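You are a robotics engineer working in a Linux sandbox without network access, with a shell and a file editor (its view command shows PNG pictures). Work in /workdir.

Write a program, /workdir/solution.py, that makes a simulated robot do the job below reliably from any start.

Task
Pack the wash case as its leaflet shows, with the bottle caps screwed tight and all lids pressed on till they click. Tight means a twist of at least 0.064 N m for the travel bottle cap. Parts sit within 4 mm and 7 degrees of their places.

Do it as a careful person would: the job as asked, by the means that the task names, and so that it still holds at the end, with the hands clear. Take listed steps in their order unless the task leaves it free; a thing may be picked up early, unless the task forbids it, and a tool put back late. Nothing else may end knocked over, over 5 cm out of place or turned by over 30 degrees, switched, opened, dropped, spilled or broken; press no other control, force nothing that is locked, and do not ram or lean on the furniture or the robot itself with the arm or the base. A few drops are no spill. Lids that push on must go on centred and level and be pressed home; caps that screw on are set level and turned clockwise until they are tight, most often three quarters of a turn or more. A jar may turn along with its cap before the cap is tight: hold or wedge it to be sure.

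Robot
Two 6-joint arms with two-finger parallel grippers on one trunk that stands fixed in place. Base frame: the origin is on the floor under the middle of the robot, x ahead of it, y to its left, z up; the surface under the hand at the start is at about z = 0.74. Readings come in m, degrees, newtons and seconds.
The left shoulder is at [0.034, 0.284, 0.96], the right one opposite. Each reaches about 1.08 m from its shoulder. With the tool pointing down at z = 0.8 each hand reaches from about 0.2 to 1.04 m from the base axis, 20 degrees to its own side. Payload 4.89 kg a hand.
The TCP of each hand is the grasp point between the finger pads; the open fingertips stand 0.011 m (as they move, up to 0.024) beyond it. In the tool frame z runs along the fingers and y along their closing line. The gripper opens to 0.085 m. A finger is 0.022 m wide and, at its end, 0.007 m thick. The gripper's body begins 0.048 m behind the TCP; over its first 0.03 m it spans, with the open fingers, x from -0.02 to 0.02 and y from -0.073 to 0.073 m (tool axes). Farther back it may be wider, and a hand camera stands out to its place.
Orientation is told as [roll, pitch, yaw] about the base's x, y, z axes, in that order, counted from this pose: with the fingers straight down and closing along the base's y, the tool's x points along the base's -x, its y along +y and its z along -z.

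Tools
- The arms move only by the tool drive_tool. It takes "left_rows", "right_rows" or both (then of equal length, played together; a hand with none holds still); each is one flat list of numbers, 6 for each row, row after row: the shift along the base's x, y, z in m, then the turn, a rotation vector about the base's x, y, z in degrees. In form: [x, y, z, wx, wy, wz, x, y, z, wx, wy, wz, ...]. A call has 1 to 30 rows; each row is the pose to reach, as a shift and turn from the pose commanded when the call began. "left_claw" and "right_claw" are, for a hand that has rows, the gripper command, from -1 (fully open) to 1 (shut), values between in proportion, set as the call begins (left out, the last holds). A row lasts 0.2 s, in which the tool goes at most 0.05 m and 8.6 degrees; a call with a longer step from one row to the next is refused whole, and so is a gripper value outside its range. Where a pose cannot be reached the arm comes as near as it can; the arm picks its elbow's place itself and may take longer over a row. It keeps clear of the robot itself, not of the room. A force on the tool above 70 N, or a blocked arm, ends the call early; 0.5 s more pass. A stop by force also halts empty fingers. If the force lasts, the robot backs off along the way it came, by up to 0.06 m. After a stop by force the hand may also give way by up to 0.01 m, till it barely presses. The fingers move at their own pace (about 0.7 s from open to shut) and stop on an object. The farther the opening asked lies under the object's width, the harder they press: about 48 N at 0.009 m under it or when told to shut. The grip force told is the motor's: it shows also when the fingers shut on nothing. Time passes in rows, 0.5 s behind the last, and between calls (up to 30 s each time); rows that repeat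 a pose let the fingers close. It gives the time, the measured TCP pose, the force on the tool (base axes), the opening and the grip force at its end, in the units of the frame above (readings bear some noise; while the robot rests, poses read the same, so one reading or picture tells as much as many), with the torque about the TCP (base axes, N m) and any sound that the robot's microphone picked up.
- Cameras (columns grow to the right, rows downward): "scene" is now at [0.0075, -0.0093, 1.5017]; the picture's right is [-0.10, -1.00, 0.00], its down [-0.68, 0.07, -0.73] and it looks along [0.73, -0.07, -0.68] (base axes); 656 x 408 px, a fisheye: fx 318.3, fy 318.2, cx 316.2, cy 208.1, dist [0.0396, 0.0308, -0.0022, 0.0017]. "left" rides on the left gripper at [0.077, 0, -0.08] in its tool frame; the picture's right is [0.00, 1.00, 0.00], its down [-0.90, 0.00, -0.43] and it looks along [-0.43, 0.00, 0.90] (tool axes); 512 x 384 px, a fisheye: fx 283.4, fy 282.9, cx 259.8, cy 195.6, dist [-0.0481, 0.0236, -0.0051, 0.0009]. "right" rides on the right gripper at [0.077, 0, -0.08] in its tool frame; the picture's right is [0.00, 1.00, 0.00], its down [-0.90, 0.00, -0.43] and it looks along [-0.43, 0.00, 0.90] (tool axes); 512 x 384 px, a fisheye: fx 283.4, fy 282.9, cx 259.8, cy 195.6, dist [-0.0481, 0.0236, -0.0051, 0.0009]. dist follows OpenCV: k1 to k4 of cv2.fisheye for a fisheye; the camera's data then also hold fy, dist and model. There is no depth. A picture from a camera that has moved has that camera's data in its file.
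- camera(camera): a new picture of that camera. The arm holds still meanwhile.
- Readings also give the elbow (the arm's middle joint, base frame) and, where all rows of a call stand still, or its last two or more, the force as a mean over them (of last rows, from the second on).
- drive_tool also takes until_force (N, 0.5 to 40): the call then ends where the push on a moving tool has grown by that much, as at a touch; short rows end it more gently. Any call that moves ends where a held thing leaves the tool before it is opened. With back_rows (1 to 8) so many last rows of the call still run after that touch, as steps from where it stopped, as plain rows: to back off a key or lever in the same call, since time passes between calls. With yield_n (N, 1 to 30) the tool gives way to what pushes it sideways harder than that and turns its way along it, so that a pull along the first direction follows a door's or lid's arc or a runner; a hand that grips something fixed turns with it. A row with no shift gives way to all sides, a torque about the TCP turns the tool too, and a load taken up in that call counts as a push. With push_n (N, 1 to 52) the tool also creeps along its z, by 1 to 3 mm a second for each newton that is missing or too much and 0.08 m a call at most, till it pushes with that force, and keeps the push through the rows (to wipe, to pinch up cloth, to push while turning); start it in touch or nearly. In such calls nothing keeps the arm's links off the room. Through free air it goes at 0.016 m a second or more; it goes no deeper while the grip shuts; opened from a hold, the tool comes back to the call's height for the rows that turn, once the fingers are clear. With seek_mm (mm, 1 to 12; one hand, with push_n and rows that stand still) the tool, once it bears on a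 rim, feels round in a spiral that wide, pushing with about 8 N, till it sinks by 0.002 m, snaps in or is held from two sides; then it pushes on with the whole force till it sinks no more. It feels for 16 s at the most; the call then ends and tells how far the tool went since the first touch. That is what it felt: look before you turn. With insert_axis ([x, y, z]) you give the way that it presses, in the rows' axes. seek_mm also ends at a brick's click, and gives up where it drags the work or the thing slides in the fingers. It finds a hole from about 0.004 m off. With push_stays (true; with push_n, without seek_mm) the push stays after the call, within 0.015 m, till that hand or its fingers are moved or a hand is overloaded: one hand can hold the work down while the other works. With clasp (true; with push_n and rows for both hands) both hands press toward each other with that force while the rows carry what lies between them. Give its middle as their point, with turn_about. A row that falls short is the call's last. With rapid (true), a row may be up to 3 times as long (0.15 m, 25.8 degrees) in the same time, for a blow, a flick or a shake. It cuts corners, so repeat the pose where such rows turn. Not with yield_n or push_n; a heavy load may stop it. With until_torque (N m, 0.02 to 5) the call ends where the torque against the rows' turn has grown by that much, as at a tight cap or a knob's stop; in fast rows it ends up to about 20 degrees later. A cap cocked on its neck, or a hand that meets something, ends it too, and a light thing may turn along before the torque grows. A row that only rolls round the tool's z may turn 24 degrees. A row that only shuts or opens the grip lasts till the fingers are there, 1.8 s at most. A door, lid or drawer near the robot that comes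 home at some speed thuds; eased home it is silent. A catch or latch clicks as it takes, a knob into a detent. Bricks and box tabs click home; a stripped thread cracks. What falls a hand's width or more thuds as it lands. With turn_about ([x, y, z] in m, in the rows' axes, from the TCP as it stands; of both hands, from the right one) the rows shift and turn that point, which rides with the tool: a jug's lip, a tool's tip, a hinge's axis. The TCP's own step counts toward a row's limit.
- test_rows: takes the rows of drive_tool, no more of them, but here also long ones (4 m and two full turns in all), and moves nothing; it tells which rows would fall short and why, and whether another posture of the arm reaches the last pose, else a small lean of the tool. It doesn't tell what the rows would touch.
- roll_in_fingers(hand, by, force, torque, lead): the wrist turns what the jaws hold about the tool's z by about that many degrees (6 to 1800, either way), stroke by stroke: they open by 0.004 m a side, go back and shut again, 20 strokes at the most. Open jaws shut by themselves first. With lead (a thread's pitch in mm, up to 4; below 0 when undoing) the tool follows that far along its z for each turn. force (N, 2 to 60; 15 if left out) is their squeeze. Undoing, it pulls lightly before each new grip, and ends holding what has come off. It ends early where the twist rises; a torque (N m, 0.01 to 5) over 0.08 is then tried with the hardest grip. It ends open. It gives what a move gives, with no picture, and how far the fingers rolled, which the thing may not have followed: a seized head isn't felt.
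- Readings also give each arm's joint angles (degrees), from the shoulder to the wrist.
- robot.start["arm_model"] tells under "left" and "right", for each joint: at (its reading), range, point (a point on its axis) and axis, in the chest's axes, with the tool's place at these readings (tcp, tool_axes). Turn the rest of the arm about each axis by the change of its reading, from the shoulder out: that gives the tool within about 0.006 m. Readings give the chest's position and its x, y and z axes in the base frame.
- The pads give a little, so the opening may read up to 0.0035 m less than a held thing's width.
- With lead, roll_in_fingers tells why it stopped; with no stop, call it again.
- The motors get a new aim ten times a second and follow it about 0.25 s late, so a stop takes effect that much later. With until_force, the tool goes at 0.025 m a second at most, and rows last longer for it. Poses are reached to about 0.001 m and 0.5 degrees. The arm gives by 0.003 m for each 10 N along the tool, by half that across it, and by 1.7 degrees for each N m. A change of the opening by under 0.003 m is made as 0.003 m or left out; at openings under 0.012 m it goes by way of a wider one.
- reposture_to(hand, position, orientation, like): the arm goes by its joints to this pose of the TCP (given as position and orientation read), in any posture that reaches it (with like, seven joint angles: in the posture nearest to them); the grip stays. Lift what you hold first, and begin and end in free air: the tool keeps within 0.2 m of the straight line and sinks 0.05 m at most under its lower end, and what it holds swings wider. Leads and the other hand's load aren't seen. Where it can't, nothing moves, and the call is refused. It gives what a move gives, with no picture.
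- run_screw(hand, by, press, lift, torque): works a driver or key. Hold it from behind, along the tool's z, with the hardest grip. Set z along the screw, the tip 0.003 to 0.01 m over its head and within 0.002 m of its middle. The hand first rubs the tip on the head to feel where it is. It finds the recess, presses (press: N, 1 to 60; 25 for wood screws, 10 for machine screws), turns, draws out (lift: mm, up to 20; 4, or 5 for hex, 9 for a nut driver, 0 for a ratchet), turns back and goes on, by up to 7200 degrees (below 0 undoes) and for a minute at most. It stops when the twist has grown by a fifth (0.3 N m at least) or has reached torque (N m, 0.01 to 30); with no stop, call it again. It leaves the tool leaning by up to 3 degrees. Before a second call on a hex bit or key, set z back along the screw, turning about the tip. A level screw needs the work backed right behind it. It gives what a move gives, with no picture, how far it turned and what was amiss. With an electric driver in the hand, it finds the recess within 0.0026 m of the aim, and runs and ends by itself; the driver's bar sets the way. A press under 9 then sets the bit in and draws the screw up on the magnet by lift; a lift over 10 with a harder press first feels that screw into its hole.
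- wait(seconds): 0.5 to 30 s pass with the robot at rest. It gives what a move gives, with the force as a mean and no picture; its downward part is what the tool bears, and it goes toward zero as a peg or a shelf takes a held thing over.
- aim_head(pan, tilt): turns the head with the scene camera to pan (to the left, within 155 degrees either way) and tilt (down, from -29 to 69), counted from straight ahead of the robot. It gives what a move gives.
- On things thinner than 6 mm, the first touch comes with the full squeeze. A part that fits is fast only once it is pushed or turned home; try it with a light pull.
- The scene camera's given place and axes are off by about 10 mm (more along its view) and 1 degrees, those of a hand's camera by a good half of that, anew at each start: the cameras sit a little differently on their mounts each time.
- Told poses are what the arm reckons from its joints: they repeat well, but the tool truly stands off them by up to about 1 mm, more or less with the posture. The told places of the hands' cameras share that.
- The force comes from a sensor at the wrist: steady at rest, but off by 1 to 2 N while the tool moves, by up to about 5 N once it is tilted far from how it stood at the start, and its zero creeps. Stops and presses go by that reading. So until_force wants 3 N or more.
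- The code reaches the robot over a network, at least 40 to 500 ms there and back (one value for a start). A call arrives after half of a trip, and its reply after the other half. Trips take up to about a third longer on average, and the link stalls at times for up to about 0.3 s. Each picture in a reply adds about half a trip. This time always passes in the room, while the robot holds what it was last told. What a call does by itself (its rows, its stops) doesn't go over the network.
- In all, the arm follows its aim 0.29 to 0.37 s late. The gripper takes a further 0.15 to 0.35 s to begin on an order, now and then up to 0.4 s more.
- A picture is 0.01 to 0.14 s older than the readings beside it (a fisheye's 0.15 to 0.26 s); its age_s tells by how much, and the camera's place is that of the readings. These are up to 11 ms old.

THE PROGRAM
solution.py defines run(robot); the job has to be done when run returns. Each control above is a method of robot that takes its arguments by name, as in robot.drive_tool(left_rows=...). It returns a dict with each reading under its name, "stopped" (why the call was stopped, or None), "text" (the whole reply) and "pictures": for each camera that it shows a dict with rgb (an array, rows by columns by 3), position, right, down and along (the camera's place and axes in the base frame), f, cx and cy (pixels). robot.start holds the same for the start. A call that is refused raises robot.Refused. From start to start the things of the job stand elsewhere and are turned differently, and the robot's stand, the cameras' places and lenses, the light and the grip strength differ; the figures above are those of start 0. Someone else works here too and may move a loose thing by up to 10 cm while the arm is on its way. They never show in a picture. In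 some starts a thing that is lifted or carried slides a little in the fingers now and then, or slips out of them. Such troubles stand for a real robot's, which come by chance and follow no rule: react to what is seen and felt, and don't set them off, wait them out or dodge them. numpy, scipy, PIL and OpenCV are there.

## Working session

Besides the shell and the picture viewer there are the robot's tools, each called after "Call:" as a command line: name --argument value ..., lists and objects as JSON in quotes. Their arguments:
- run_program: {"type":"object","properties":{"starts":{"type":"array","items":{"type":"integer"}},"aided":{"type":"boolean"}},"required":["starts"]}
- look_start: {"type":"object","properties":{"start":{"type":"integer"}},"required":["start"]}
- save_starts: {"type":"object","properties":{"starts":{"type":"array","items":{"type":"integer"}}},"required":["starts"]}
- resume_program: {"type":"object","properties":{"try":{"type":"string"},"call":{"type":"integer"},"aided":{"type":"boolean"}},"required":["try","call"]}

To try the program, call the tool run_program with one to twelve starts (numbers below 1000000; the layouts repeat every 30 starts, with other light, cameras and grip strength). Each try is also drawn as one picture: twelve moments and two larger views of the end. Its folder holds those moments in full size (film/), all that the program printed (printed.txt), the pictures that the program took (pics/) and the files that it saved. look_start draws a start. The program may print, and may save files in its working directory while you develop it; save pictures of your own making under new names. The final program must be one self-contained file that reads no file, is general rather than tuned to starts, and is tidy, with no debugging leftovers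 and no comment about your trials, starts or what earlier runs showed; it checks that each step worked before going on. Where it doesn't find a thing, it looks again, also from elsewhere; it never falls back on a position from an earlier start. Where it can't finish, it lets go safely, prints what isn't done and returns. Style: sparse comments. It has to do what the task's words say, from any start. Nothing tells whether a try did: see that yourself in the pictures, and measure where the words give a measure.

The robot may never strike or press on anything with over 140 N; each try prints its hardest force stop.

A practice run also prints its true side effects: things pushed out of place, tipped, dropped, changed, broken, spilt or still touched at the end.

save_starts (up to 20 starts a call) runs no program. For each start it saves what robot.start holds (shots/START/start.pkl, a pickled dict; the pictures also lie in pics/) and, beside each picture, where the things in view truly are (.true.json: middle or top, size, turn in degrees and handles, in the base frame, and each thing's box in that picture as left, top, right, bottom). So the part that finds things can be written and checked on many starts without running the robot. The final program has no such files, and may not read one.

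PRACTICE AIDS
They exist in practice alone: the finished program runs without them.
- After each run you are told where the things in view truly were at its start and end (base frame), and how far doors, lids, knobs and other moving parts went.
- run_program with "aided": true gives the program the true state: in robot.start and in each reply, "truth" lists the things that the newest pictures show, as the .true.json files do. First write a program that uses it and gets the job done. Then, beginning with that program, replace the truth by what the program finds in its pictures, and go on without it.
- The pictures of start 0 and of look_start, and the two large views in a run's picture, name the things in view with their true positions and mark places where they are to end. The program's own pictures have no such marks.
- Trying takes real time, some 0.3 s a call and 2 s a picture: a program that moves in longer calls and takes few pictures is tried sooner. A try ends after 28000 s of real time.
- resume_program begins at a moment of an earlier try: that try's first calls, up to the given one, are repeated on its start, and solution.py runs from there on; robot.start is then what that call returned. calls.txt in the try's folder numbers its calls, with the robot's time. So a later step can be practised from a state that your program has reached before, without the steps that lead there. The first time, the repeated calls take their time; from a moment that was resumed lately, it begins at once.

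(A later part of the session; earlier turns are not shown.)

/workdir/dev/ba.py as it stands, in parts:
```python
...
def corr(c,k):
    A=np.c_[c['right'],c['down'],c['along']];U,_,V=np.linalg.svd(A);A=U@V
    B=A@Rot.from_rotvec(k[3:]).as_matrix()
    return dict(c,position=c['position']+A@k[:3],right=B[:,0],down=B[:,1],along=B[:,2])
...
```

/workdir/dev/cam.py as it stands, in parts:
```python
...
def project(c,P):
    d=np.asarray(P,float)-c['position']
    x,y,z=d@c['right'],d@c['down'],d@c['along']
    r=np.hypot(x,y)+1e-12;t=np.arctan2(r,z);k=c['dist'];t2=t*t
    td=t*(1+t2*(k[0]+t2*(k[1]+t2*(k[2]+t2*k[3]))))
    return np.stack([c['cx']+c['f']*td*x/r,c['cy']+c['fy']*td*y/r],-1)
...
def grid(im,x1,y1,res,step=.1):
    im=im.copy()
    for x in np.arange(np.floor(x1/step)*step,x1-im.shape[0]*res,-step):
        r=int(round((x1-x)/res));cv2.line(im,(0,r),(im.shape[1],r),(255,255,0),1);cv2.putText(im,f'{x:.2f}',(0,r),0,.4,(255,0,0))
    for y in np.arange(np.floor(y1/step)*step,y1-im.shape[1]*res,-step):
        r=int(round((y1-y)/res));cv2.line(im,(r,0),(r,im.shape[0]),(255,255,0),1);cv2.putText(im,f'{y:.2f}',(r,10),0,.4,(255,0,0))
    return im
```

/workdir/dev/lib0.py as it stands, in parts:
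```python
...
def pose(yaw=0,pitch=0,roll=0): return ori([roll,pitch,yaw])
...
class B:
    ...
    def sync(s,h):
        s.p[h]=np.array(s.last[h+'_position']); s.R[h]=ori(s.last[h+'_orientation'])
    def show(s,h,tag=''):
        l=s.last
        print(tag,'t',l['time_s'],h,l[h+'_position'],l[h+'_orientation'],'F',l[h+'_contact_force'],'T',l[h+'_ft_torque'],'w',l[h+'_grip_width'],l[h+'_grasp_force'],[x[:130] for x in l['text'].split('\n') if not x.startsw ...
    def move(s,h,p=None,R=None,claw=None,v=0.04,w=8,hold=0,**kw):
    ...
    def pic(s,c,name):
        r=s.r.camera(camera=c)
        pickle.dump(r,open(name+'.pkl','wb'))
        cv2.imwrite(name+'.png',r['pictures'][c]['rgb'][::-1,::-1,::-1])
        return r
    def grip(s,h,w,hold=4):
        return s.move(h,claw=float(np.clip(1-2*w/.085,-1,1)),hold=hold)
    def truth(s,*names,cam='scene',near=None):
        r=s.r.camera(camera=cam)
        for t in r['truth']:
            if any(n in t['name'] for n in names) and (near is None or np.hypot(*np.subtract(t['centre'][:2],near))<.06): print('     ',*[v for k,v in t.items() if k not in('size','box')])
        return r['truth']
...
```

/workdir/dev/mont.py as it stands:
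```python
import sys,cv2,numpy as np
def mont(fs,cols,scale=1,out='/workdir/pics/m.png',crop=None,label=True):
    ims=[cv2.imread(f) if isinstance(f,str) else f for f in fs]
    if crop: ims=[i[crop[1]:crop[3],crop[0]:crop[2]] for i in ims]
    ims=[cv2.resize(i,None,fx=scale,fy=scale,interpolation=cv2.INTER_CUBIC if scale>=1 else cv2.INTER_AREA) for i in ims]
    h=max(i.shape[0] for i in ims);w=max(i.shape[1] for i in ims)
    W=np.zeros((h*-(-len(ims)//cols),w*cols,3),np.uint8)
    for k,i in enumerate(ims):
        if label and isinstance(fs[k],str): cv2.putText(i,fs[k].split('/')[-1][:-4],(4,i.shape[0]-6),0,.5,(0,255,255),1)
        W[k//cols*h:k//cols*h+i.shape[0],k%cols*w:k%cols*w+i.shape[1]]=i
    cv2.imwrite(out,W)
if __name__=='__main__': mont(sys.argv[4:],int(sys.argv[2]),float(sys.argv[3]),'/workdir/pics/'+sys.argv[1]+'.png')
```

Call:
resume_program --try "runs/007_start0" --call 45 --aided true

```text
start 0: the program ran to its end; ended at 173 s after 64 calls; force stops 0; side effects: none; picture: runs/009_start0/film.png
truly, at the start (base frame, m): wash case middle [0.785, -0.006, 0.757], turned -90.0 degrees; shampoo bottle middle [0.778, 0.37, 0.781], turned 18.0 degrees; shower gel bottle middle [0.663, 0.305, 0.781], turned 177.0 degrees; conditioner bottle middle [0.791, 0.211, 0.781], turned -25.0 degrees; day cream pot middle [0.904, -0.062, 0.754], turned 149.0 degrees; night cream pot middle [0.629, 0.149, 0.754], turned 4.0 degrees; toothbrush tube middle [0.881, 0.166, 0.789], turned 10.0 degrees; travel soap dish middle [0.648, -0.125, 0.749], turned -36.0 degrees; guest soap middle [0.759, -0.184, 0.752], turned -28.0 degrees; travel bottle cap middle [0.87, 0.24, 0.75], turned 54.0 degrees; travel bottle cap middle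 [0.677, 0.41, 0.75], turned -146.0 degrees; travel bottle cap middle [0.966, 0.27, 0.75], turned -97.0 degrees; cream pot lid middle [0.651, -0.002, 0.748], turned 0.0 degrees; cream pot lid middle [0.735, 0.291, 0.748], turned -94.0 degrees; soap dish lid middle [0.641, -0.458, 0.751], turned 145.0 degrees; wash case lid middle [0.831, -0.367, 0.797], turned 104.0 degrees
truly, at the end (base frame, m): wash case middle [0.813, 0.004, 0.757], turned -118.0 degrees; shampoo bottle middle [0.778, 0.37, 0.781], turned 18.0 degrees; shower gel bottle middle [0.663, 0.305, 0.781], turned 177.0 degrees; conditioner bottle middle [0.828, -0.039, 0.789], turned -155.0 degrees; day cream pot middle [0.904, -0.062, 0.754], turned 149.0 degrees; night cream pot middle [0.629, 0.149, 0.754], turned 4.0 degrees; toothbrush tube middle [0.881, 0.166, 0.789], turned 10.0 degrees; travel soap dish middle [0.648, -0.125, 0.749], turned -36.0 degrees; guest soap middle [0.759, -0.184, 0.752], turned -28.0 degrees; travel bottle cap middle [0.678, -0.072, 0.75], turned 65.0 degrees; travel bottle cap middle [0.677, 0.41, 0.75], turned -146.0 degrees; cream pot lid middle [0.643, 0.0, 0.748], turned 6.0 degrees; cream pot lid middle [0.735, 0.291, 0.748], turned -94.0 degrees; soap dish lid middle [0.641, -0.458, 0.751], turned 145.0 degrees; wash case lid middle [0.831, -0.367, 0.797], turned 104.0 degrees
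 case [0.801, 0.01, 0.757] -111.0 0 [0.74, 0.774]
      conditioner bottle [0.821, -0.029, 0.789] -10.0 0 [0.748, 0.831]
 t 129.6 left [0.8193, -0.0344, 0.8351] [-0.4, -0.2, 119.6] F [-0.1, -0.2, 0.6] T [0.02, -0.04, -0.02] w 0.0423 0.1 []
grip t 131.8 left [0.8204, -0.0345, 0.8416] [-0.6, 0.0, 119.6] F [1.5, 0.8, 11.2] T [0.07, 0.0, -0.05] w 0.0207 5.8 []
push t 133.5 left [0.8207, -0.0344, 0.8414] [-0.5, 0.1, 119.6] F [-0.8, 1.3, 20.1] T [0.08, 0.14, -0.04] w 0.0207 6.1 []
      wash case [0.801, 0.009, 0.757] -111.0 0 [0.74, 0.774]
      conditioner bottle [0.819, -0.03, 0.789] -5.0 0 [0.748, 0.831]
turn t 136.4 left [0.8185, -0.0356, 0.8416] [-0.2, 0.1, 76.0] F [0.4, -0.8, 0.7] T [0.1, 0.0, -0.01] w 0.0207 5.1 ['stopped in row 7 (left hand): the torque grew by the amount asked; the commanded pose is now the measured one']
      wash case [0.801, 0.009, 0.757] -111.0 0 [0.74, 0.774]
      conditioner bottle [0.821, -0.03, 0.79] -39.0 0 [0.748, 0.831]
turn t 139.4 left [0.819, -0.0359, 0.842] [-0.1, -0.3, 38.5] F [-1.1, -0.6, 3.3] T [0.04, -0.01, -0.01] w 0.0204 4.6 ['stopped in row 6 (left hand): the torque grew by the amount asked; the commanded pose is now the measured one']
      wash case [0.807, 0.009, 0.757] -113.0 0 [0.74, 0.774]
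      conditioner bottle [0.825, -0.031, 0.79] -65.0 0 [0.748, 0.831]
turn t 142.0 left [0.8203, -0.0341, 0.8416] [0.2, -0.9, -6.4] F [0.3, -0.1, 3.6] T [-0.04, -0.06, -0.01] w 0.0207 5.5 ['stopped in row 7 (left hand): the torque grew by the amount asked; the commanded pose is now the measured one']
      wash case [0.812, 0.007, 0.757] -116.0 0 [0.74, 0.774]
      conditioner bottle [0.828, -0.035, 0.789] -104.0 0 [0.748, 0.831]
turn t 145.2 left [0.8234, -0.033, 0.8415] [0.4, -1.1, -63.6] F [0.0, 0.2, 1.9] T [-0.01, 0.06, -0.02] w 0.0207 6.2 ['stopped in row 8 (left hand): the torque grew by the amount asked; the commanded pose is now the measured one']
      wash case [0.813, 0.004, 0.757] -118.0 0 [0.74, 0.774]
      conditioner bottle [0.827, -0.038, 0.79] -155.0 0 [0.748, 0.831]
open t 147.6 left [0.8245, -0.0331, 0.841] [0.4, -1.1, -63.6] F [0.3, -0.5, -0.1] T [0.06, 0.02, -0.02] w 0.0417 0.0 []
      wash case [0.813, 0.004, 0.757] -118.0 0 [0.74, 0.774]
      conditioner bottle [0.828, -0.039, 0.789] -155.0 0 [0.748, 0.831]
[0.5994, 0.1003, 1.0001] [0.0, 0.1, 90.1] 0.0848
[0.5993, 0.1002, 1.0001] [0.0, 0.1, 90.1] 0.0417
[0.5994, 0.1001, 1.0002] [0.0, 0.1, 90.1] 0.0
[0.5994, 0.1, 1.0005] [-0.2, 0.2, 0.2] 0.0423
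```

```bash
cd /workdir/runs/009_start0; cut -c1-260 printed.txt | head -42; python3 /workdir/dev/mont.py m 2 1.8 g?.png
```

```text
      wash case [0.788, -0.004, 0.757] -94.0 0 [0.74, 0.774]
      conditioner bottle [0.818, -0.036, 0.789] -41.0 0 [0.748, 0.831]
 t 77.5 left [0.8189, -0.035, 0.8446] [-0.1, -0.3, 119.7] F [0.0, -0.3, 0.0] T [0.02, 0.01, -0.03] w 0.0437 0.1 []
grip t 79.6 left [0.8189, -0.0351, 0.8445] [-0.1, -0.3, 119.6] F [0.1, -0.5, -0.1] T [0.05, 0.01, -0.02] w 0.0221 0.0 []
push t 81.2 left [0.8185, -0.0349, 0.8415] [-0.1, 0.0, 119.6] F [-2.4, -1.0, 8.3] T [0.02, 0.04, -0.01] w 0.0221 0.6 []
      wash case [0.788, -0.004, 0.757] -94.0 0 [0.74, 0.774]
      conditioner bottle [0.819, -0.036, 0.79] -41.0 0 [0.748, 0.831]
turn t 84.4 left [0.8186, -0.0359, 0.8412] [-0.3, -0.3, 59.8] F [-2.6, -2.2, 10.5] T [-0.08, 0.04, 0.06] w 0.0221 1.0 []
      wash case [0.791, -0.001, 0.757] -94.0 0 [0.74, 0.774]
      conditioner bottle [0.821, -0.032, 0.79] -64.0 0 [0.748, 0.831]
turn t 86.8 left [0.819, -0.0345, 0.8416] [-0.1, -0.4, -0.3] F [-1.8, 1.5, 9.5] T [0.1, -0.06, 0.03] w 0.0221 1.3 []
      wash case [0.796, -0.001, 0.757] -95.0 0 [0.74, 0.774]
      conditioner bottle [0.826, -0.034, 0.79] -86.0 0 [0.748, 0.831]
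turn t 89.2 left [0.8204, -0.0344, 0.8414] [0.3, -0.3, -60.0] F [2.0, 2.4, 10.6] T [0.04, -0.07, 0.06] w 0.0224 2.4 []
      wash case [0.797, -0.005, 0.757] -97.0 0 [0.74, 0.774]
      conditioner bottle [0.826, -0.04, 0.789] -113.0 0 [0.748, 0.831]
turn t 91.6 left [0.8203, -0.0353, 0.8415] [0.3, -0.4, -120.3] F [2.9, -0.3, 9.1] T [-0.08, 0.01, 0.03] w 0.0221 2.0 []
      wash case [0.791, -0.008, 0.757] -101.0 0 [0.74, 0.774]
      conditioner bottle [0.817, -0.044, 0.79] -146.0 0 [0.748, 0.831]
open t 94.6 left [0.8203, -0.0354, 0.8418] [0.4, -0.4, -120.3] F [0.3, -0.3, -0.4] T [0.04, 0.03, -0.03] w 0.042 0.2 []
      wash case [0.791, -0.008, 0.757] -101.0 0 [0.74, 0.774]
      conditioner bottle [0.817, -0.043, 0.789] -146.0 0 [0.748, 0.831]
 t 102.6 left [0.8172, -0.0344, 0.8409] [-0.6, 0.2, 119.8] F [0.3, -0.4, 0.4] T [0.03, 0.03, 0.01] w 0.042 0.0 []
grip t 104.7 left [0.8167, -0.0347, 0.8421] [-0.4, 0.2, 119.7] F [-0.7, -1.6, 2.7] T [0.05, 0.13, -0.03] w 0.0221 1.0 []
push t 106.4 left [0.817, -0.0351, 0.8413] [-0.5, 0.7, 119.6] F [-5.4, -0.2, 20.1] T [-0.13, 0.23, -0.06] w 0.0224 3.1 []
      wash case [0.794, -0.006, 0.757] -100.0 0 [0.74, 0.774]
      conditioner bottle [0.821, -0.042, 0.79] -145.0 0 [0.748, 0.831]
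turn t 110.5 left [0.82, -0.0355, 0.8417] [-1.3, 0.3, 60.3] F [3.5, -2.6, 21.1] T [-0.07, -0.07, 0.1] w 0.0204 5.0 []
      wash case [0.794, -0.006, 0.757] -100.0 0 [0.74, 0.774]
      conditioner bottle [0.819, -0.041, 0.79] 167.0 1 [0.748, 0.832]
turn t 113.3 left [0.819, -0.0369, 0.8417] [-0.8, -0.1, 0.3] F [1.3, -5.6, 19.5] T [-0.14, -0.01, 0.19] w 0.0204 5.8 []
      wash case [0.791, -0.001, 0.757] -104.0 0 [0.74, 0.774]
      conditioner bottle [0.814, -0.037, 0.79] 108.0 1 [0.748, 0.831]
turn t 115.7 left [0.8172, -0.0364, 0.8415] [-0.2, -0.1, -59.7] F [-4.4, -4.3, 20.8] T [-0.01, 0.29, 0.18] w 0.0204 5.4 []
      wash case [0.793, 0.006, 0.757] -107.0 0 [0.74, 0.774]
      conditioner bottle [0.815, -0.031, 0.789] 49.0 0 [0.748, 0.831]
turn t 118.2 left [0.8176, -0.0349, 0.8415] [-0.2, 0.4, -119.6] F [-4.7, -0.3, 20.6] T [0.09, 0.02, 0.19] w 0.0204 6.0 []
      wash case [0.801, 0.01, 0.757] -111.0 0 [0.74, 0.774]
      conditioner bottle [0.821, -0.029, 0.789] -10.0 0 [0.748, 0.831]
open t 121.5 left [0.8175, -0.0349, 0.8418] [-0.2, 0.3, -119.6] F [0.5, -0.1, 0.2] T [0.0, 0.06, -0.01] w 0.0423 0.2 []
      wash case [0.801, 0.01, 0.757] -111.0 0 [0.74, 0.774]
      conditioner bottle [0.821, -0.029, 0.789] -10.0 0 [0.748, 0.831]
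```

View /workdir/pics/m.png

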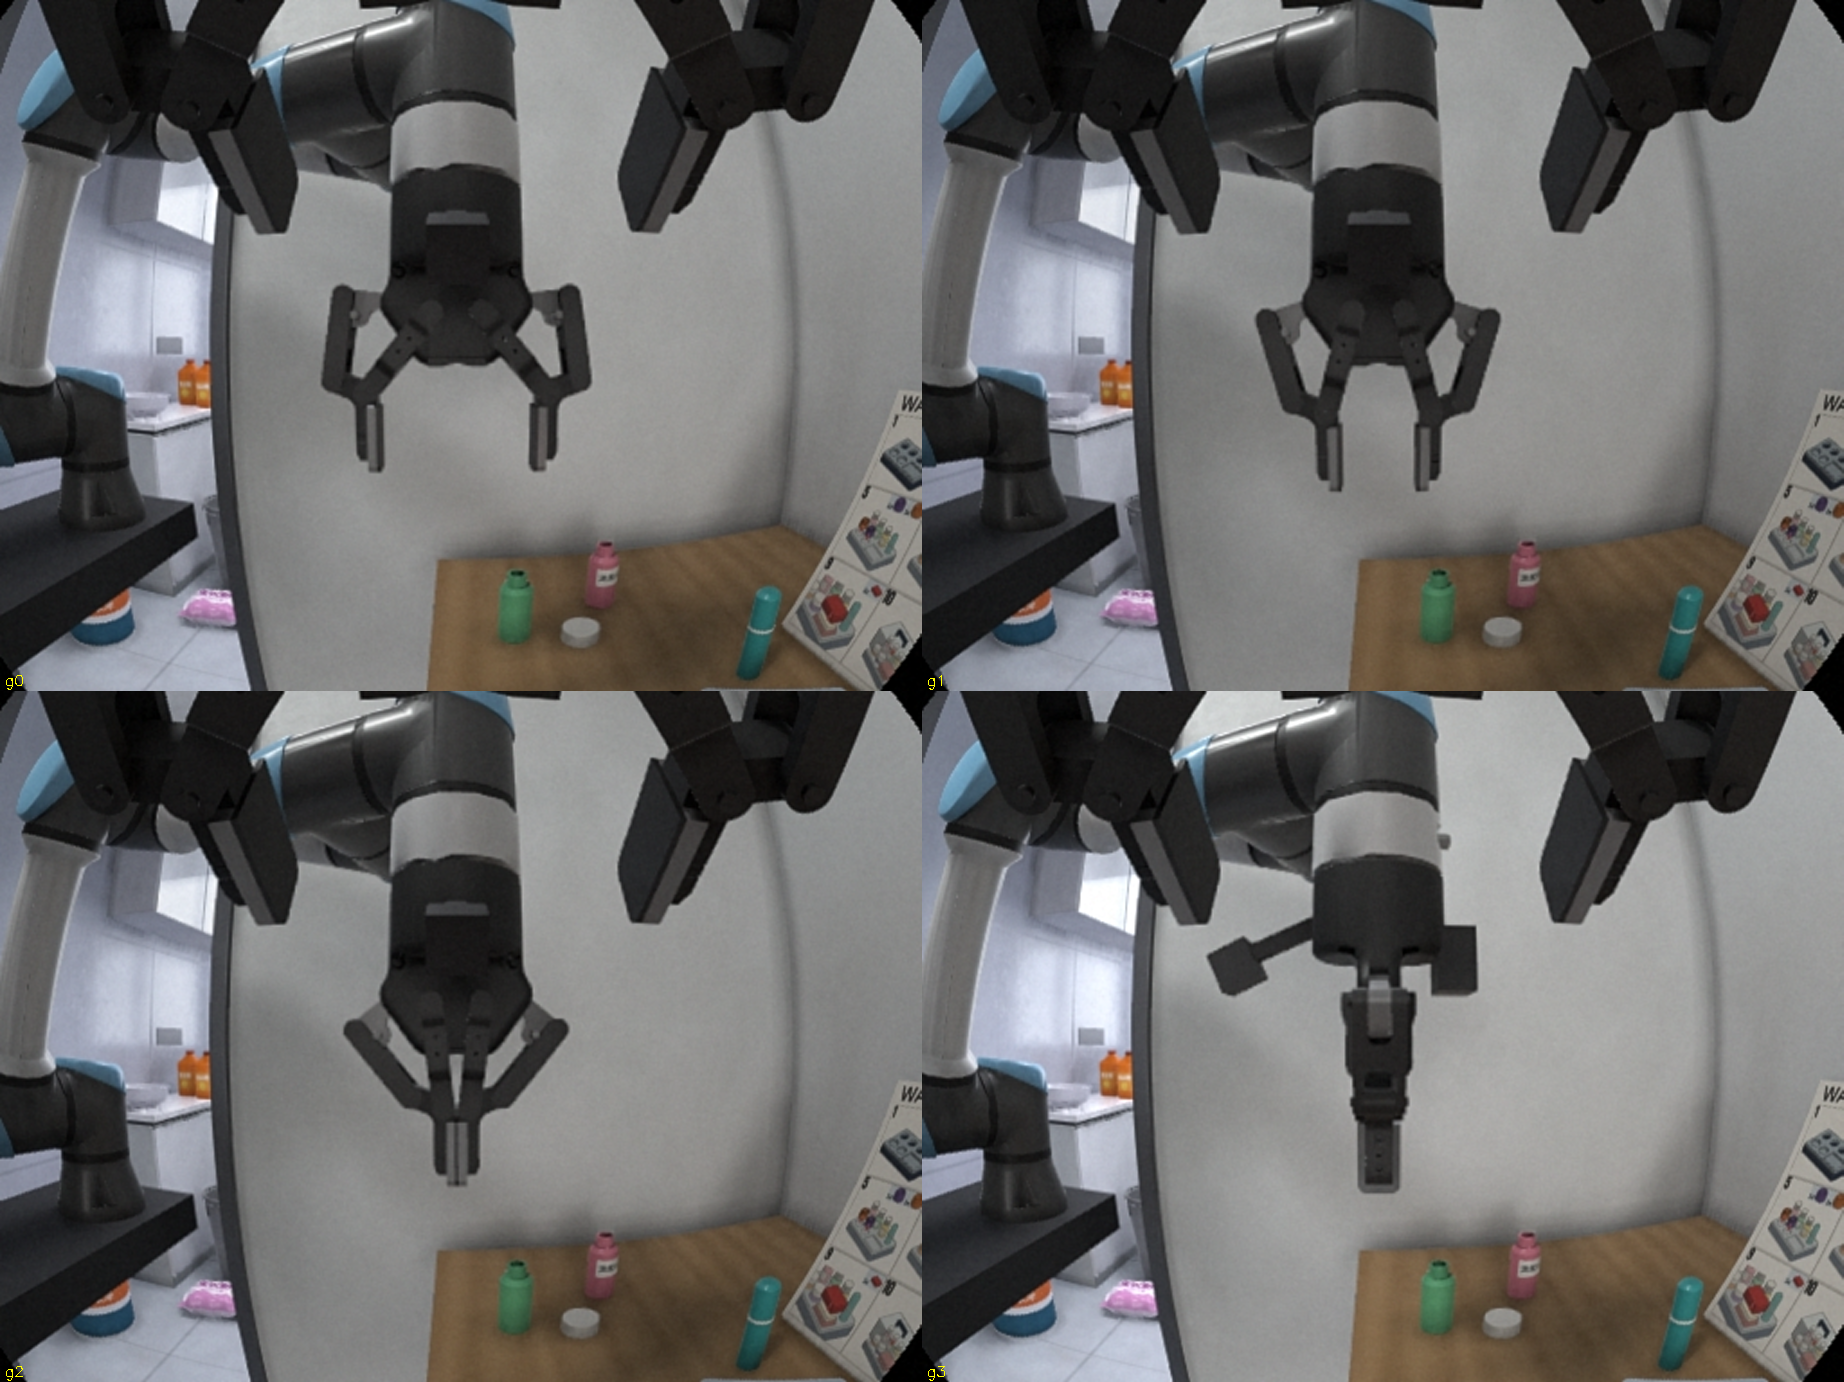

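```bash
cd /workdir/dev; cat > t1.py <<'E'
from cam import *;from mont import mont
o=[]
for s in (0,1,2,3):
    d=pickle.load(open(f'../runs/009_start0/g{s}.pkl','rb'));c=d['pictures']['right']
    res=.0004;Z,X=np.meshgrid(np.arange(.2,-.04,-res),np.arange(-.12,.12,res),indexing='ij')
    uv=project(c,np.stack([X+.5994,X*0+.1-.008,Z+1.0],-1)).astype('f4')
    im=cv2.remap(c['rgb'],uv[...,0],uv[...,1],cv2.INTER_CUBIC);im=np.clip(im*1.8,0,255).astype('u1')
    o.append(grid(im,.2,.12,res,.02)[...,::-1])
mont(o,2,1.3)
E
python3 t1.py; cd ..; cat > dev/e7.py <<'E'
def Rz(a): return Rot.from_euler('z',a,degrees=True).as_matrix()
def run(robot):
    b=B(robot);h='left'
    T=lambda:b.truth('cap','conditioner',cam=h,near=(.81,-.03))
    p0=b.p[h].copy();T();b.pic(h,'a0')
    for dx,dy in [(.6,0),(.6,-.7),(.6,.7),(1.2,0),(0,.7),(0,-.7),(1.2,-.7),(1.2,.7),(-.6,0)]:
        b.sync(h);b.move(h,b.p[h]+[0,0,.004]);b.sync(h)
        b.move(h,p0+[dx/1000,dy/1000,.003],hold=1);b.sync(h)
        b.move(h,b.p[h]-[0,0,.016],v=.002,until_force=3);b.show(h,f'{dx} {dy}');T()
        if b.p[h][2]<p0[2]-.003: break
    b.pic(h,'a1')
    b.move(h,hold=4,push_n=15);b.show(h,'push');T()
    for i in range(3):
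        b.move(h,R=Rz(-30)@b.R[h],push_n=15,w=8,until_torque=.2);b.show(h,'turn');T()
E
cat dev/lib0.py dev/e7.py > solution.py
```

```text
(no output)
```

View /workdir/pics/m.png

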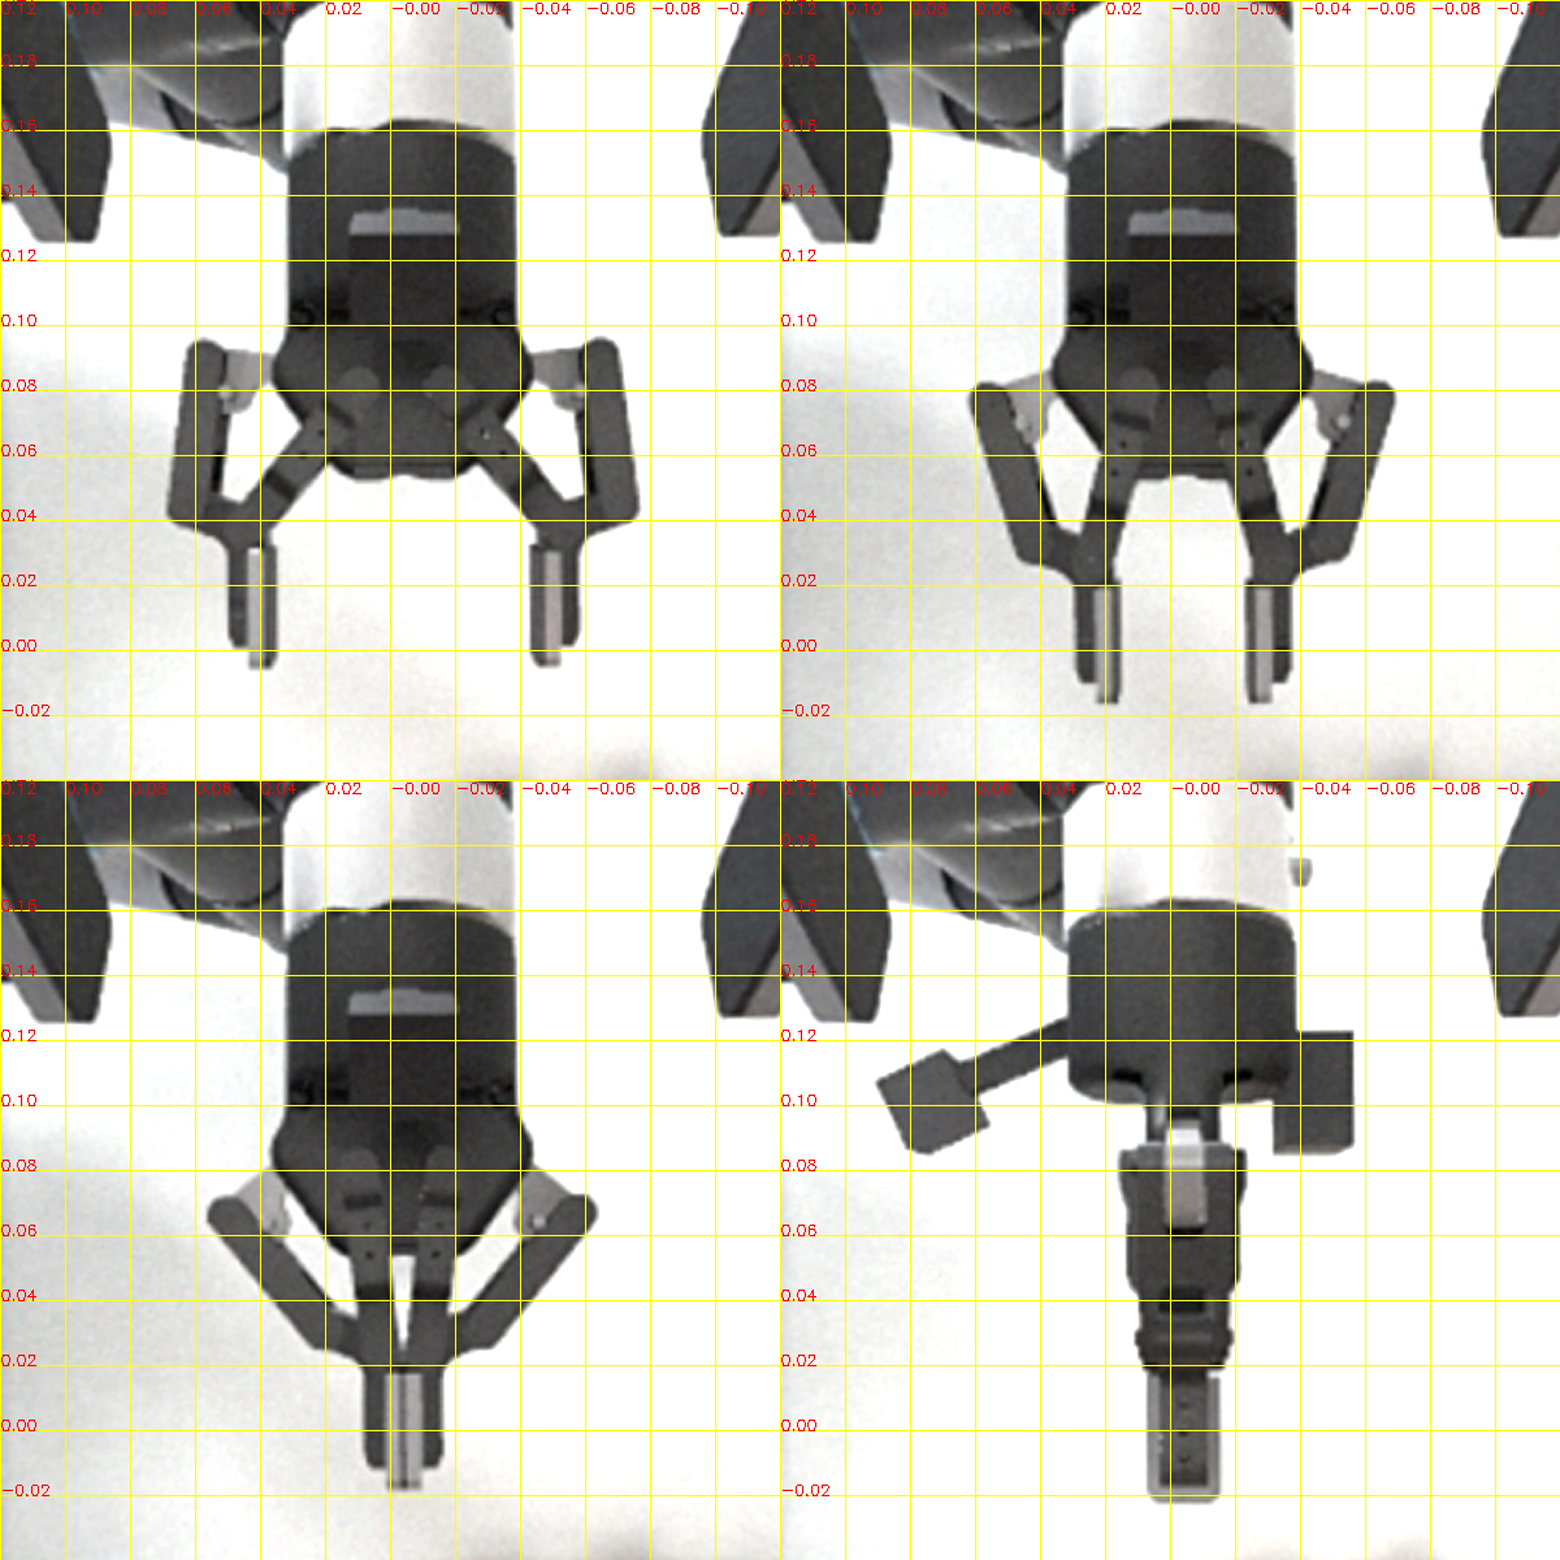

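Call:
resume_program --try "runs/006_start0" --call 33 --aided true

```text
start 0: the program ran to its end; ended at 68 s after 15 calls; force stops 0; side effects: case shampoo cap is still touched; picture: runs/010_start0/film.png
truly, at the start (base frame, m): wash case middle [0.785, -0.006, 0.757], turned -90.0 degrees; shampoo bottle middle [0.778, 0.37, 0.781], turned 18.0 degrees; shower gel bottle middle [0.663, 0.305, 0.781], turned 177.0 degrees; conditioner bottle middle [0.791, 0.211, 0.781], turned -25.0 degrees; day cream pot middle [0.904, -0.062, 0.754], turned 149.0 degrees; night cream pot middle [0.629, 0.149, 0.754], turned 4.0 degrees; toothbrush tube middle [0.881, 0.166, 0.789], turned 10.0 degrees; travel soap dish middle [0.648, -0.125, 0.749], turned -36.0 degrees; guest soap middle [0.759, -0.184, 0.752], turned -28.0 degrees; travel bottle cap middle [0.87, 0.24, 0.75], turned 54.0 degrees; travel bottle cap middle [0.677, 0.41, 0.75], turned -146.0 degrees; travel bottle cap middle [0.966, 0.27, 0.75], turned -97.0 degrees; cream pot lid middle [0.651, -0.002, 0.748], turned 0.0 degrees; cream pot lid middle [0.735, 0.291, 0.748], turned -94.0 degrees; soap dish lid middle [0.641, -0.458, 0.751], turned 145.0 degrees; wash case lid middle [0.831, -0.367, 0.797], turned 104.0 degrees
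truly, at the end (base frame, m): wash case middle [0.788, -0.004, 0.757], turned -94.0 degrees; shampoo bottle middle [0.778, 0.37, 0.781], turned 18.0 degrees; shower gel bottle middle [0.663, 0.305, 0.781], turned 177.0 degrees; conditioner bottle middle [0.818, -0.036, 0.789], turned -28.0 degrees; day cream pot middle [0.904, -0.062, 0.754], turned 149.0 degrees; night cream pot middle [0.629, 0.149, 0.754], turned 4.0 degrees; toothbrush tube middle [0.881, 0.166, 0.789], turned 10.0 degrees; travel soap dish middle [0.648, -0.125, 0.749], turned -36.0 degrees; guest soap middle [0.759, -0.184, 0.752], turned -28.0 degrees; travel bottle cap middle [0.819, -0.036, 0.832], turned -127.0 degrees; travel bottle cap middle [0.677, 0.41, 0.75], turned -146.0 degrees; travel bottle cap middle [0.966, 0.27, 0.75], turned -97.0 degrees; cream pot lid middle [0.651, -0.002, 0.748], turned 0.0 degrees; cream pot lid middle [0.735, 0.291, 0.748], turned -94.0 degrees; soap dish lid middle [0.641, -0.458, 0.751], turned 145.0 degrees; wash case lid middle [0.831, -0.367, 0.797], turned 104.0 degrees
      conditioner bottle [0.818, -0.036, 0.789] -27.0 0 [0.748, 0.831]
      travel bottle cap [0.817, -0.036, 0.841] -37.0 0 [0.831, 0.851]
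0.6 0 t 61.2 left [0.8161, -0.0363, 0.8462] [-0.1, 0.1, -89.5] F [-0.7, -1.0, 0.3] T [0.14, -0.09, 0.0] w 0.0297 23.5 ["stopped in row 8 (left hand): the force on the tool changed by as much as was asked; the commanded pose now lies on the row's line"]
      conditioner bottle [0.817, -0.036, 0.79] -27.0 0 [0.748, 0.831]
      travel bottle cap [0.817, -0.036, 0.833] -37.0 0 [0.823, 0.843]
push t 63.1 left [0.8165, -0.0366, 0.8458] [0.0, 0.1, -89.5] F [-2.0, -0.2, 15.0] T [0.17, 0.04, 0.0] w 0.0297 24.6 []
      conditioner bottle [0.817, -0.036, 0.789] -27.0 0 [0.748, 0.831]
      travel bottle cap [0.817, -0.036, 0.832] -37.0 0 [0.822, 0.842]
turn t 64.7 left [0.8175, -0.0364, 0.8453] [-0.1, 0.1, -119.2] F [-0.9, -0.5, 14.5] T [0.0, 0.06, 0.02] w 0.0297 23.9 []
      conditioner bottle [0.818, -0.036, 0.789] -27.0 1 [0.747, 0.831]
      travel bottle cap [0.818, -0.036, 0.832] -67.0 1 [0.822, 0.842]
turn t 66.3 left [0.8175, -0.0367, 0.845] [-0.1, 0.4, -149.1] F [-1.7, 0.1, 15.5] T [0.03, 0.03, 0.01] w 0.0297 24.8 []
      conditioner bottle [0.818, -0.036, 0.789] -28.0 0 [0.748, 0.831]
      travel bottle cap [0.819, -0.036, 0.832] -97.0 0 [0.822, 0.842]
turn t 67.8 left [0.8175, -0.0363, 0.8446] [0.0, 0.4, -179.1] F [-0.9, -0.7, 14.7] T [0.02, -0.05, 0.0] w 0.0297 23.6 []
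      conditioner bottle [0.818, -0.036, 0.789] -28.0 0 [0.748, 0.831]
      travel bottle cap [0.819, -0.036, 0.832] -127.0 0 [0.821, 0.842]
```

```bash
cd /workdir; tail -2 runs/010_start0/calls.txt; cat > dev/e8.py <<'E'
def Rz(a): return Rot.from_euler('z',a,degrees=True).as_matrix()
def run(robot):
    b=B(robot);h='left'
    T=lambda:b.truth('cap','conditioner','wash case',cam=h,near=(.81,-.03))
    for k in range(2):
        b.grip(h,.040);b.show(h,'open');T()
        b.sync(h);z=b.p[h][2]
        b.move(h,[.8175,-.036,z],pose(-20));b.sync(h);b.move(h,[.8175,-.036,z],pose(140),hold=2);b.show(h);T()
        b.grip(h,.022);b.show(h,'grip')
        b.move(h,hold=4,push_n=15);b.show(h,'push');T()
        for i in range(10):
            b.move(h,R=Rz(-30)@b.R[h],push_n=15,w=8);b.show(h,'turn');T()
    b.pic(h,'a0')
    b.grip(h,.040);b.show(h,'open');T()
E
cat dev/lib0.py dev/e8.py > solution.py
```

```text
47 67.8 s drive_tool
48 68.0 s camera
```

Call:
resume_program --try "runs/010_start0" --call 47 --aided true

```text
start 0: the program ran to its end; ended at 136 s after 59 calls; force stops 0; side effects: none; picture: runs/011_start0/film.png
truly, at the start (base frame, m): wash case middle [0.785, -0.006, 0.757], turned -90.0 degrees; shampoo bottle middle [0.778, 0.37, 0.781], turned 18.0 degrees; shower gel bottle middle [0.663, 0.305, 0.781], turned 177.0 degrees; conditioner bottle middle [0.791, 0.211, 0.781], turned -25.0 degrees; day cream pot middle [0.904, -0.062, 0.754], turned 149.0 degrees; night cream pot middle [0.629, 0.149, 0.754], turned 4.0 degrees; toothbrush tube middle [0.881, 0.166, 0.789], turned 10.0 degrees; travel soap dish middle [0.648, -0.125, 0.749], turned -36.0 degrees; guest soap middle [0.759, -0.184, 0.752], turned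 -28.0 degrees; travel bottle cap middle [0.87, 0.24, 0.75], turned 54.0 degrees; travel bottle cap middle [0.677, 0.41, 0.75], turned -146.0 degrees; travel bottle cap middle [0.966, 0.27, 0.75], turned -97.0 degrees; cream pot lid middle [0.651, -0.002, 0.748], turned 0.0 degrees; cream pot lid middle [0.735, 0.291, 0.748], turned -94.0 degrees; soap dish lid middle [0.641, -0.458, 0.751], turned 145.0 degrees; wash case lid middle [0.831, -0.367, 0.797], turned 104.0 degrees
truly, at the end (base frame, m): wash case middle [0.788, -0.004, 0.757], turned -94.0 degrees; shampoo bottle middle [0.778, 0.37, 0.781], turned 18.0 degrees; shower gel bottle middle [0.663, 0.305, 0.781], turned 177.0 degrees; conditioner bottle middle [0.819, -0.036, 0.789], turned 168.0 degrees; day cream pot middle [0.904, -0.062, 0.754], turned 149.0 degrees; night cream pot middle [0.629, 0.149, 0.754], turned 4.0 degrees; toothbrush tube middle [0.881, 0.166, 0.789], turned 10.0 degrees; travel soap dish middle [0.648, -0.125, 0.749], turned -36.0 degrees; guest soap middle [0.759, -0.184, 0.752], turned -28.0 degrees; travel bottle cap middle [0.819, -0.036, 0.828], turned -5.0 degrees; travel bottle cap middle [0.677, 0.41, 0.75], turned -146.0 degrees; travel bottle cap middle [0.966, 0.27, 0.75], turned -97.0 degrees; cream pot lid middle [0.651, -0.002, 0.748], turned 0.0 degrees; cream pot lid middle [0.735, 0.291, 0.748], turned -94.0 degrees; soap dish lid middle [0.641, -0.458, 0.751], turned 145.0 degrees; wash case lid middle [0.831, -0.367, 0.797], turned 104.0 degrees
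09, 0.11, 0.0] w 0.0297 29.1 []
      wash case [0.788, -0.004, 0.757] -94.0 0 [0.74, 0.774]
      conditioner bottle [0.818, -0.036, 0.789] -42.0 0 [0.748, 0.831]
      travel bottle cap [0.818, -0.036, 0.828] 175.0 0 [0.818, 0.839]
turn t 124.9 left [0.818, -0.0362, 0.8381] [-0.1, -0.6, -9.6] F [-0.5, -1.9, 15.7] T [0.06, 0.03, 0.03] w 0.0297 29.2 []
      wash case [0.788, -0.004, 0.757] -94.0 0 [0.74, 0.774]
      conditioner bottle [0.818, -0.036, 0.789] -60.0 0 [0.748, 0.831]
      travel bottle cap [0.818, -0.036, 0.828] 145.0 0 [0.818, 0.838]
turn t 126.5 left [0.8182, -0.0363, 0.8379] [-0.2, -0.4, -39.6] F [-1.3, -1.9, 15.7] T [0.14, 0.08, 0.03] w 0.0297 29.5 []
      wash case [0.788, -0.004, 0.757] -94.0 0 [0.74, 0.774]
      conditioner bottle [0.818, -0.036, 0.789] -76.0 0 [0.748, 0.831]
      travel bottle cap [0.818, -0.035, 0.828] 115.0 0 [0.818, 0.838]
turn t 128.1 left [0.8177, -0.0362, 0.8379] [0.1, -0.6, -69.8] F [-1.9, -0.8, 15.7] T [0.01, 0.14, 0.05] w 0.0297 29.0 []
      wash case [0.788, -0.004, 0.757] -94.0 0 [0.74, 0.774]
      conditioner bottle [0.818, -0.035, 0.789] -104.0 0 [0.748, 0.831]
      travel bottle cap [0.818, -0.035, 0.828] 85.0 0 [0.818, 0.838]
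turn t 129.6 left [0.8173, -0.0366, 0.8378] [0.2, -0.3, -99.7] F [-2.2, -1.2, 15.0] T [-0.1, 0.23, 0.08] w 0.0297 28.6 []
      wash case [0.788, -0.004, 0.757] -94.0 0 [0.74, 0.774]
      conditioner bottle [0.818, -0.036, 0.789] -133.0 0 [0.748, 0.831]
      travel bottle cap [0.818, -0.036, 0.828] 55.0 0 [0.818, 0.838]
turn t 131.2 left [0.817, -0.0365, 0.8378] [0.1, -0.2, -129.7] F [-3.0, -0.7, 15.6] T [-0.06, 0.22, 0.06] w 0.0297 28.6 []
      wash case [0.788, -0.004, 0.757] -94.0 0 [0.74, 0.774]
      conditioner bottle [0.818, -0.036, 0.789] -162.0 0 [0.748, 0.831]
      travel bottle cap [0.818, -0.036, 0.828] 25.0 0 [0.818, 0.838]
turn t 132.8 left [0.8171, -0.0361, 0.8378] [0.2, -0.1, -159.7] F [-3.0, -0.2, 15.5] T [0.1, 0.13, 0.04] w 0.0297 28.6 []
      wash case [0.788, -0.004, 0.757] -94.0 0 [0.74, 0.774]
      conditioner bottle [0.818, -0.036, 0.789] 168.0 0 [0.748, 0.831]
      travel bottle cap [0.818, -0.035, 0.828] -5.0 0 [0.818, 0.838]
open t 135.5 left [0.8175, -0.0362, 0.8371] [0.1, -0.1, -159.8] F [0.2, 0.2, 0.0] T [-0.04, 0.03, -0.01] w 0.0395 0.1 []
      wash case [0.788, -0.004, 0.757] -94.0 0 [0.74, 0.774]
      conditioner bottle [0.819, -0.036, 0.789] 168.0 0 [0.748, 0.831]
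      travel bottle cap [0.819, -0.036, 0.828] -5.0 0 [0.818, 0.838]
```

```bash
cd /workdir; python3 - <<'E'
import re
L=open('runs/011_start0/printed.txt').read().split('\n')
cur=''
for l in L:
    if l.startswith('      '):
        if 'wash' not in l: cur+=' | '+l.strip().replace('conditioner bottle','B').replace('travel bottle cap','C')
    else:
        print(cur); m=re.match(r'(\w*) t .*?\] \[.*, (.*?)\] F (\[.*?\]) T (\[.*?\]) w (\S+) (\S+) (.*)',l); cur=' '.join(m.groups()) if m else l
E
```

```text
open -179.1 [-0.1, -0.4, -0.5] [0.04, -0.03, 0.0] 0.0395 0.1 [] | B [0.818, -0.036, 0.789] -28.0 0 [0.748, 0.831] | C [0.818, -0.036, 0.832] -127.0 0 [0.822, 0.842]
 140.1 [-0.1, -0.3, 0.3] [0.02, 0.0, -0.02] 0.0395 0.1 [] | B [0.818, -0.036, 0.789] -28.0 0 [0.748, 0.831] | C [0.818, -0.036, 0.832] -127.0 0 [0.822, 0.842]
grip 140.1 [-0.1, -0.1, 0.5] [0.01, 0.0, -0.02] 0.03 33.9 []
push 140.1 [-2.4, 0.3, 15.1] [0.04, 0.12, -0.02] 0.03 33.4 [] | B [0.819, -0.036, 0.789] -28.0 1 [0.747, 0.831] | C [0.819, -0.036, 0.832] -127.0 1 [0.821, 0.842]
turn 110.1 [-3.3, -0.7, 15.0] [-0.08, 0.16, 0.0] 0.03 33.9 [] | B [0.819, -0.036, 0.789] -29.0 1 [0.747, 0.831] | C [0.819, -0.036, 0.831] -157.0 1 [0.821, 0.842]
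turn 80.0 [-3.8, -0.6, 15.2] [-0.04, 0.12, -0.01] 0.03 34.3 [] | B [0.818, -0.036, 0.789] -29.0 0 [0.748, 0.831] | C [0.818, -0.036, 0.831] 173.0 0 [0.821, 0.841]
turn 49.9 [-2.5, -0.1, 15.2] [0.07, 0.23, 0.01] 0.03 33.7 [] | B [0.818, -0.036, 0.789] -30.0 0 [0.748, 0.831] | C [0.818, -0.036, 0.831] 143.0 0 [0.821, 0.841]
turn 20.0 [-1.9, -0.3, 13.8] [-0.01, 0.16, 0.02] 0.03 33.5 [] | B [0.818, -0.036, 0.789] -30.0 0 [0.748, 0.831] | C [0.819, -0.036, 0.831] 113.0 0 [0.821, 0.841]
turn -10.1 [-2.9, 1.2, 13.5] [0.07, 0.1, 0.02] 0.03 33.6 [] | B [0.819, -0.036, 0.789] -31.0 1 [0.748, 0.831] | C [0.819, -0.036, 0.83] 83.0 0 [0.82, 0.841]
turn -39.8 [-2.5, -0.2, 13.2] [-0.01, 0.11, -0.01] 0.03 33.8 [] | B [0.819, -0.036, 0.789] -31.0 1 [0.747, 0.831] | C [0.819, -0.036, 0.83] 54.0 1 [0.82, 0.841]
turn -70.0 [-2.7, 0.0, 14.5] [0.0, 0.12, 0.01] 0.03 33.5 [] | B [0.819, -0.036, 0.789] -32.0 1 [0.748, 0.831] | C [0.819, -0.036, 0.83] 23.0 1 [0.82, 0.84]
turn -99.8 [-3.4, -0.6, 14.7] [-0.04, 0.17, -0.02] 0.03 33.9 [] | B [0.819, -0.036, 0.789] -33.0 0 [0.748, 0.831] | C [0.819, -0.036, 0.83] -6.0 0 [0.82, 0.84]
turn -130.1 [-3.1, -0.4, 14.8] [0.07, 0.16, -0.02] 0.03 33.3 [] | B [0.819, -0.036, 0.789] -34.0 0 [0.748, 0.831] | C [0.819, -0.036, 0.829] -37.0 0 [0.819, 0.84]
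turn -160.1 [-2.4, 0.2, 14.8] [0.02, 0.17, -0.02] 0.03 33.6 [] | B [0.819, -0.036, 0.789] -34.0 0 [0.748, 0.831] | C [0.819, -0.036, 0.829] -66.0 0 [0.819, 0.839]
open -160.2 [0.0, 0.0, 0.4] [-0.01, -0.01, -0.01] 0.04 0.1 [] | B [0.818, -0.036, 0.789] -34.0 0 [0.748, 0.831] | C [0.818, -0.036, 0.83] -66.0 0 [0.82, 0.84]
 140.0 [-0.7, -0.5, 0.1] [0.06, -0.11, -0.04] 0.04 0.0 [] | B [0.818, -0.036, 0.789] -34.0 0 [0.748, 0.831] | C [0.818, -0.036, 0.83] -66.0 0 [0.82, 0.84]
grip 140.0 [-0.7, -0.4, 0.2] [0.05, -0.12, -0.05] 0.03 28.7 []
push 140.0 [-2.7, 0.6, 14.8] [0.07, 0.0, -0.04] 0.03 29.1 [] | B [0.819, -0.036, 0.789] -34.0 0 [0.748, 0.831] | C [0.819, -0.036, 0.829] -66.0 0 [0.819, 0.839]
turn 110.1 [-1.1, -0.4, 12.7] [-0.06, 0.05, -0.01] 0.03 29.1 [] | B [0.819, -0.036, 0.789] -35.0 0 [0.748, 0.831] | C [0.819, -0.036, 0.829] -96.0 0 [0.819, 0.839]
turn 80.1 [-0.2, -0.3, 16.1] [0.0, 0.14, -0.01] 0.0297 28.8 [] | B [0.818, -0.036, 0.789] -35.0 0 [0.748, 0.831] | C [0.818, -0.036, 0.829] -126.0 0 [0.819, 0.839]
turn 50.2 [0.0, -0.4, 13.4] [-0.06, 0.12, -0.01] 0.0297 29.0 [] | B [0.818, -0.036, 0.789] -36.0 0 [0.748, 0.831] | C [0.818, -0.036, 0.829] -155.0 0 [0.819, 0.839]
turn 20.2 [0.5, -1.3, 15.3] [0.09, 0.11, 0.0] 0.0297 29.1 [] | B [0.818, -0.036, 0.789] -42.0 0 [0.748, 0.831] | C [0.818, -0.036, 0.828] 175.0 0 [0.818, 0.839]
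turn -9.6 [-0.5, -1.9, 15.7] [0.06, 0.03, 0.03] 0.0297 29.2 [] | B [0.818, -0.036, 0.789] -60.0 0 [0.748, 0.831] | C [0.818, -0.036, 0.828] 145.0 0 [0.818, 0.838]
turn -39.6 [-1.3, -1.9, 15.7] [0.14, 0.08, 0.03] 0.0297 29.5 [] | B [0.818, -0.036, 0.789] -76.0 0 [0.748, 0.831] | C [0.818, -0.035, 0.828] 115.0 0 [0.818, 0.838]
turn -69.8 [-1.9, -0.8, 15.7] [0.01, 0.14, 0.05] 0.0297 29.0 [] | B [0.818, -0.035, 0.789] -104.0 0 [0.748, 0.831] | C [0.818, -0.035, 0.828] 85.0 0 [0.818, 0.838]
turn -99.7 [-2.2, -1.2, 15.0] [-0.1, 0.23, 0.08] 0.0297 28.6 [] | B [0.818, -0.036, 0.789] -133.0 0 [0.748, 0.831] | C [0.818, -0.036, 0.828] 55.0 0 [0.818, 0.838]
turn -129.7 [-3.0, -0.7, 15.6] [-0.06, 0.22, 0.06] 0.0297 28.6 [] | B [0.818, -0.036, 0.789] -162.0 0 [0.748, 0.831] | C [0.818, -0.036, 0.828] 25.0 0 [0.818, 0.838]
turn -159.7 [-3.0, -0.2, 15.5] [0.1, 0.13, 0.04] 0.0297 28.6 [] | B [0.818, -0.036, 0.789] 168.0 0 [0.748, 0.831] | C [0.818, -0.035, 0.828] -5.0 0 [0.818, 0.838]
open -159.8 [0.2, 0.2, 0.0] [-0.04, 0.03, -0.01] 0.0395 0.1 [] | B [0.819, -0.036, 0.789] 168.0 0 [0.748, 0.831] | C [0.819, -0.036, 0.828] -5.0 0 [0.818, 0.838]
```

```bash
cd /workdir/dev; cat > t1.py <<'E'
from ba import *
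k=np.load('k0left.npy')[:6]
o=[]
def side(f,cam,xy,az=None,H=.105,kk=k,res=.0002,Wd=.05):
    c=corr(pickle.load(open(f'../runs/{f}.pkl','rb'))['pictures'][cam],kk)
    d=np.array(xy)-c['position'][:2];a=np.arctan2(d[1],d[0]) if az is None else np.radians(az);t=np.array([np.sin(a),-np.cos(a)])
    Z,X=np.meshgrid(np.arange(H,-.025,-res),np.arange(-Wd,Wd,res),indexing='ij')
    uv=project(c,np.stack([xy[0]+X*t[0],xy[1]+X*t[1],Z+.74],-1)).astype('f4')
    im=cv2.remap(c['rgb'],uv[...,0],uv[...,1],cv2.INTER_CUBIC);im=np.clip(im*1.4,0,255).astype('u1')
    g=grid(im,H,Wd,res,.01);o.append(((g*.35+im*.65).astype('u1'))[...,::-1])
side('005_start0/b12','left',(.663,.305));side('005_start0/b12','left',(.629,.149));side('005_start0/b10','left',(.651,-.002));side('005_start0/b11','left',(.648,-.125))
side('004_start0/a7','left',(.881,.166));side('005_start0/b14','left',(.677,.41));side('005_start0/c1','right',(.641,-.458),kk=k*0);side('005_start0/b11','left',(.759,-.184))
mont(o,4)
E
python3 t1.py
```

```text
(no output)
```

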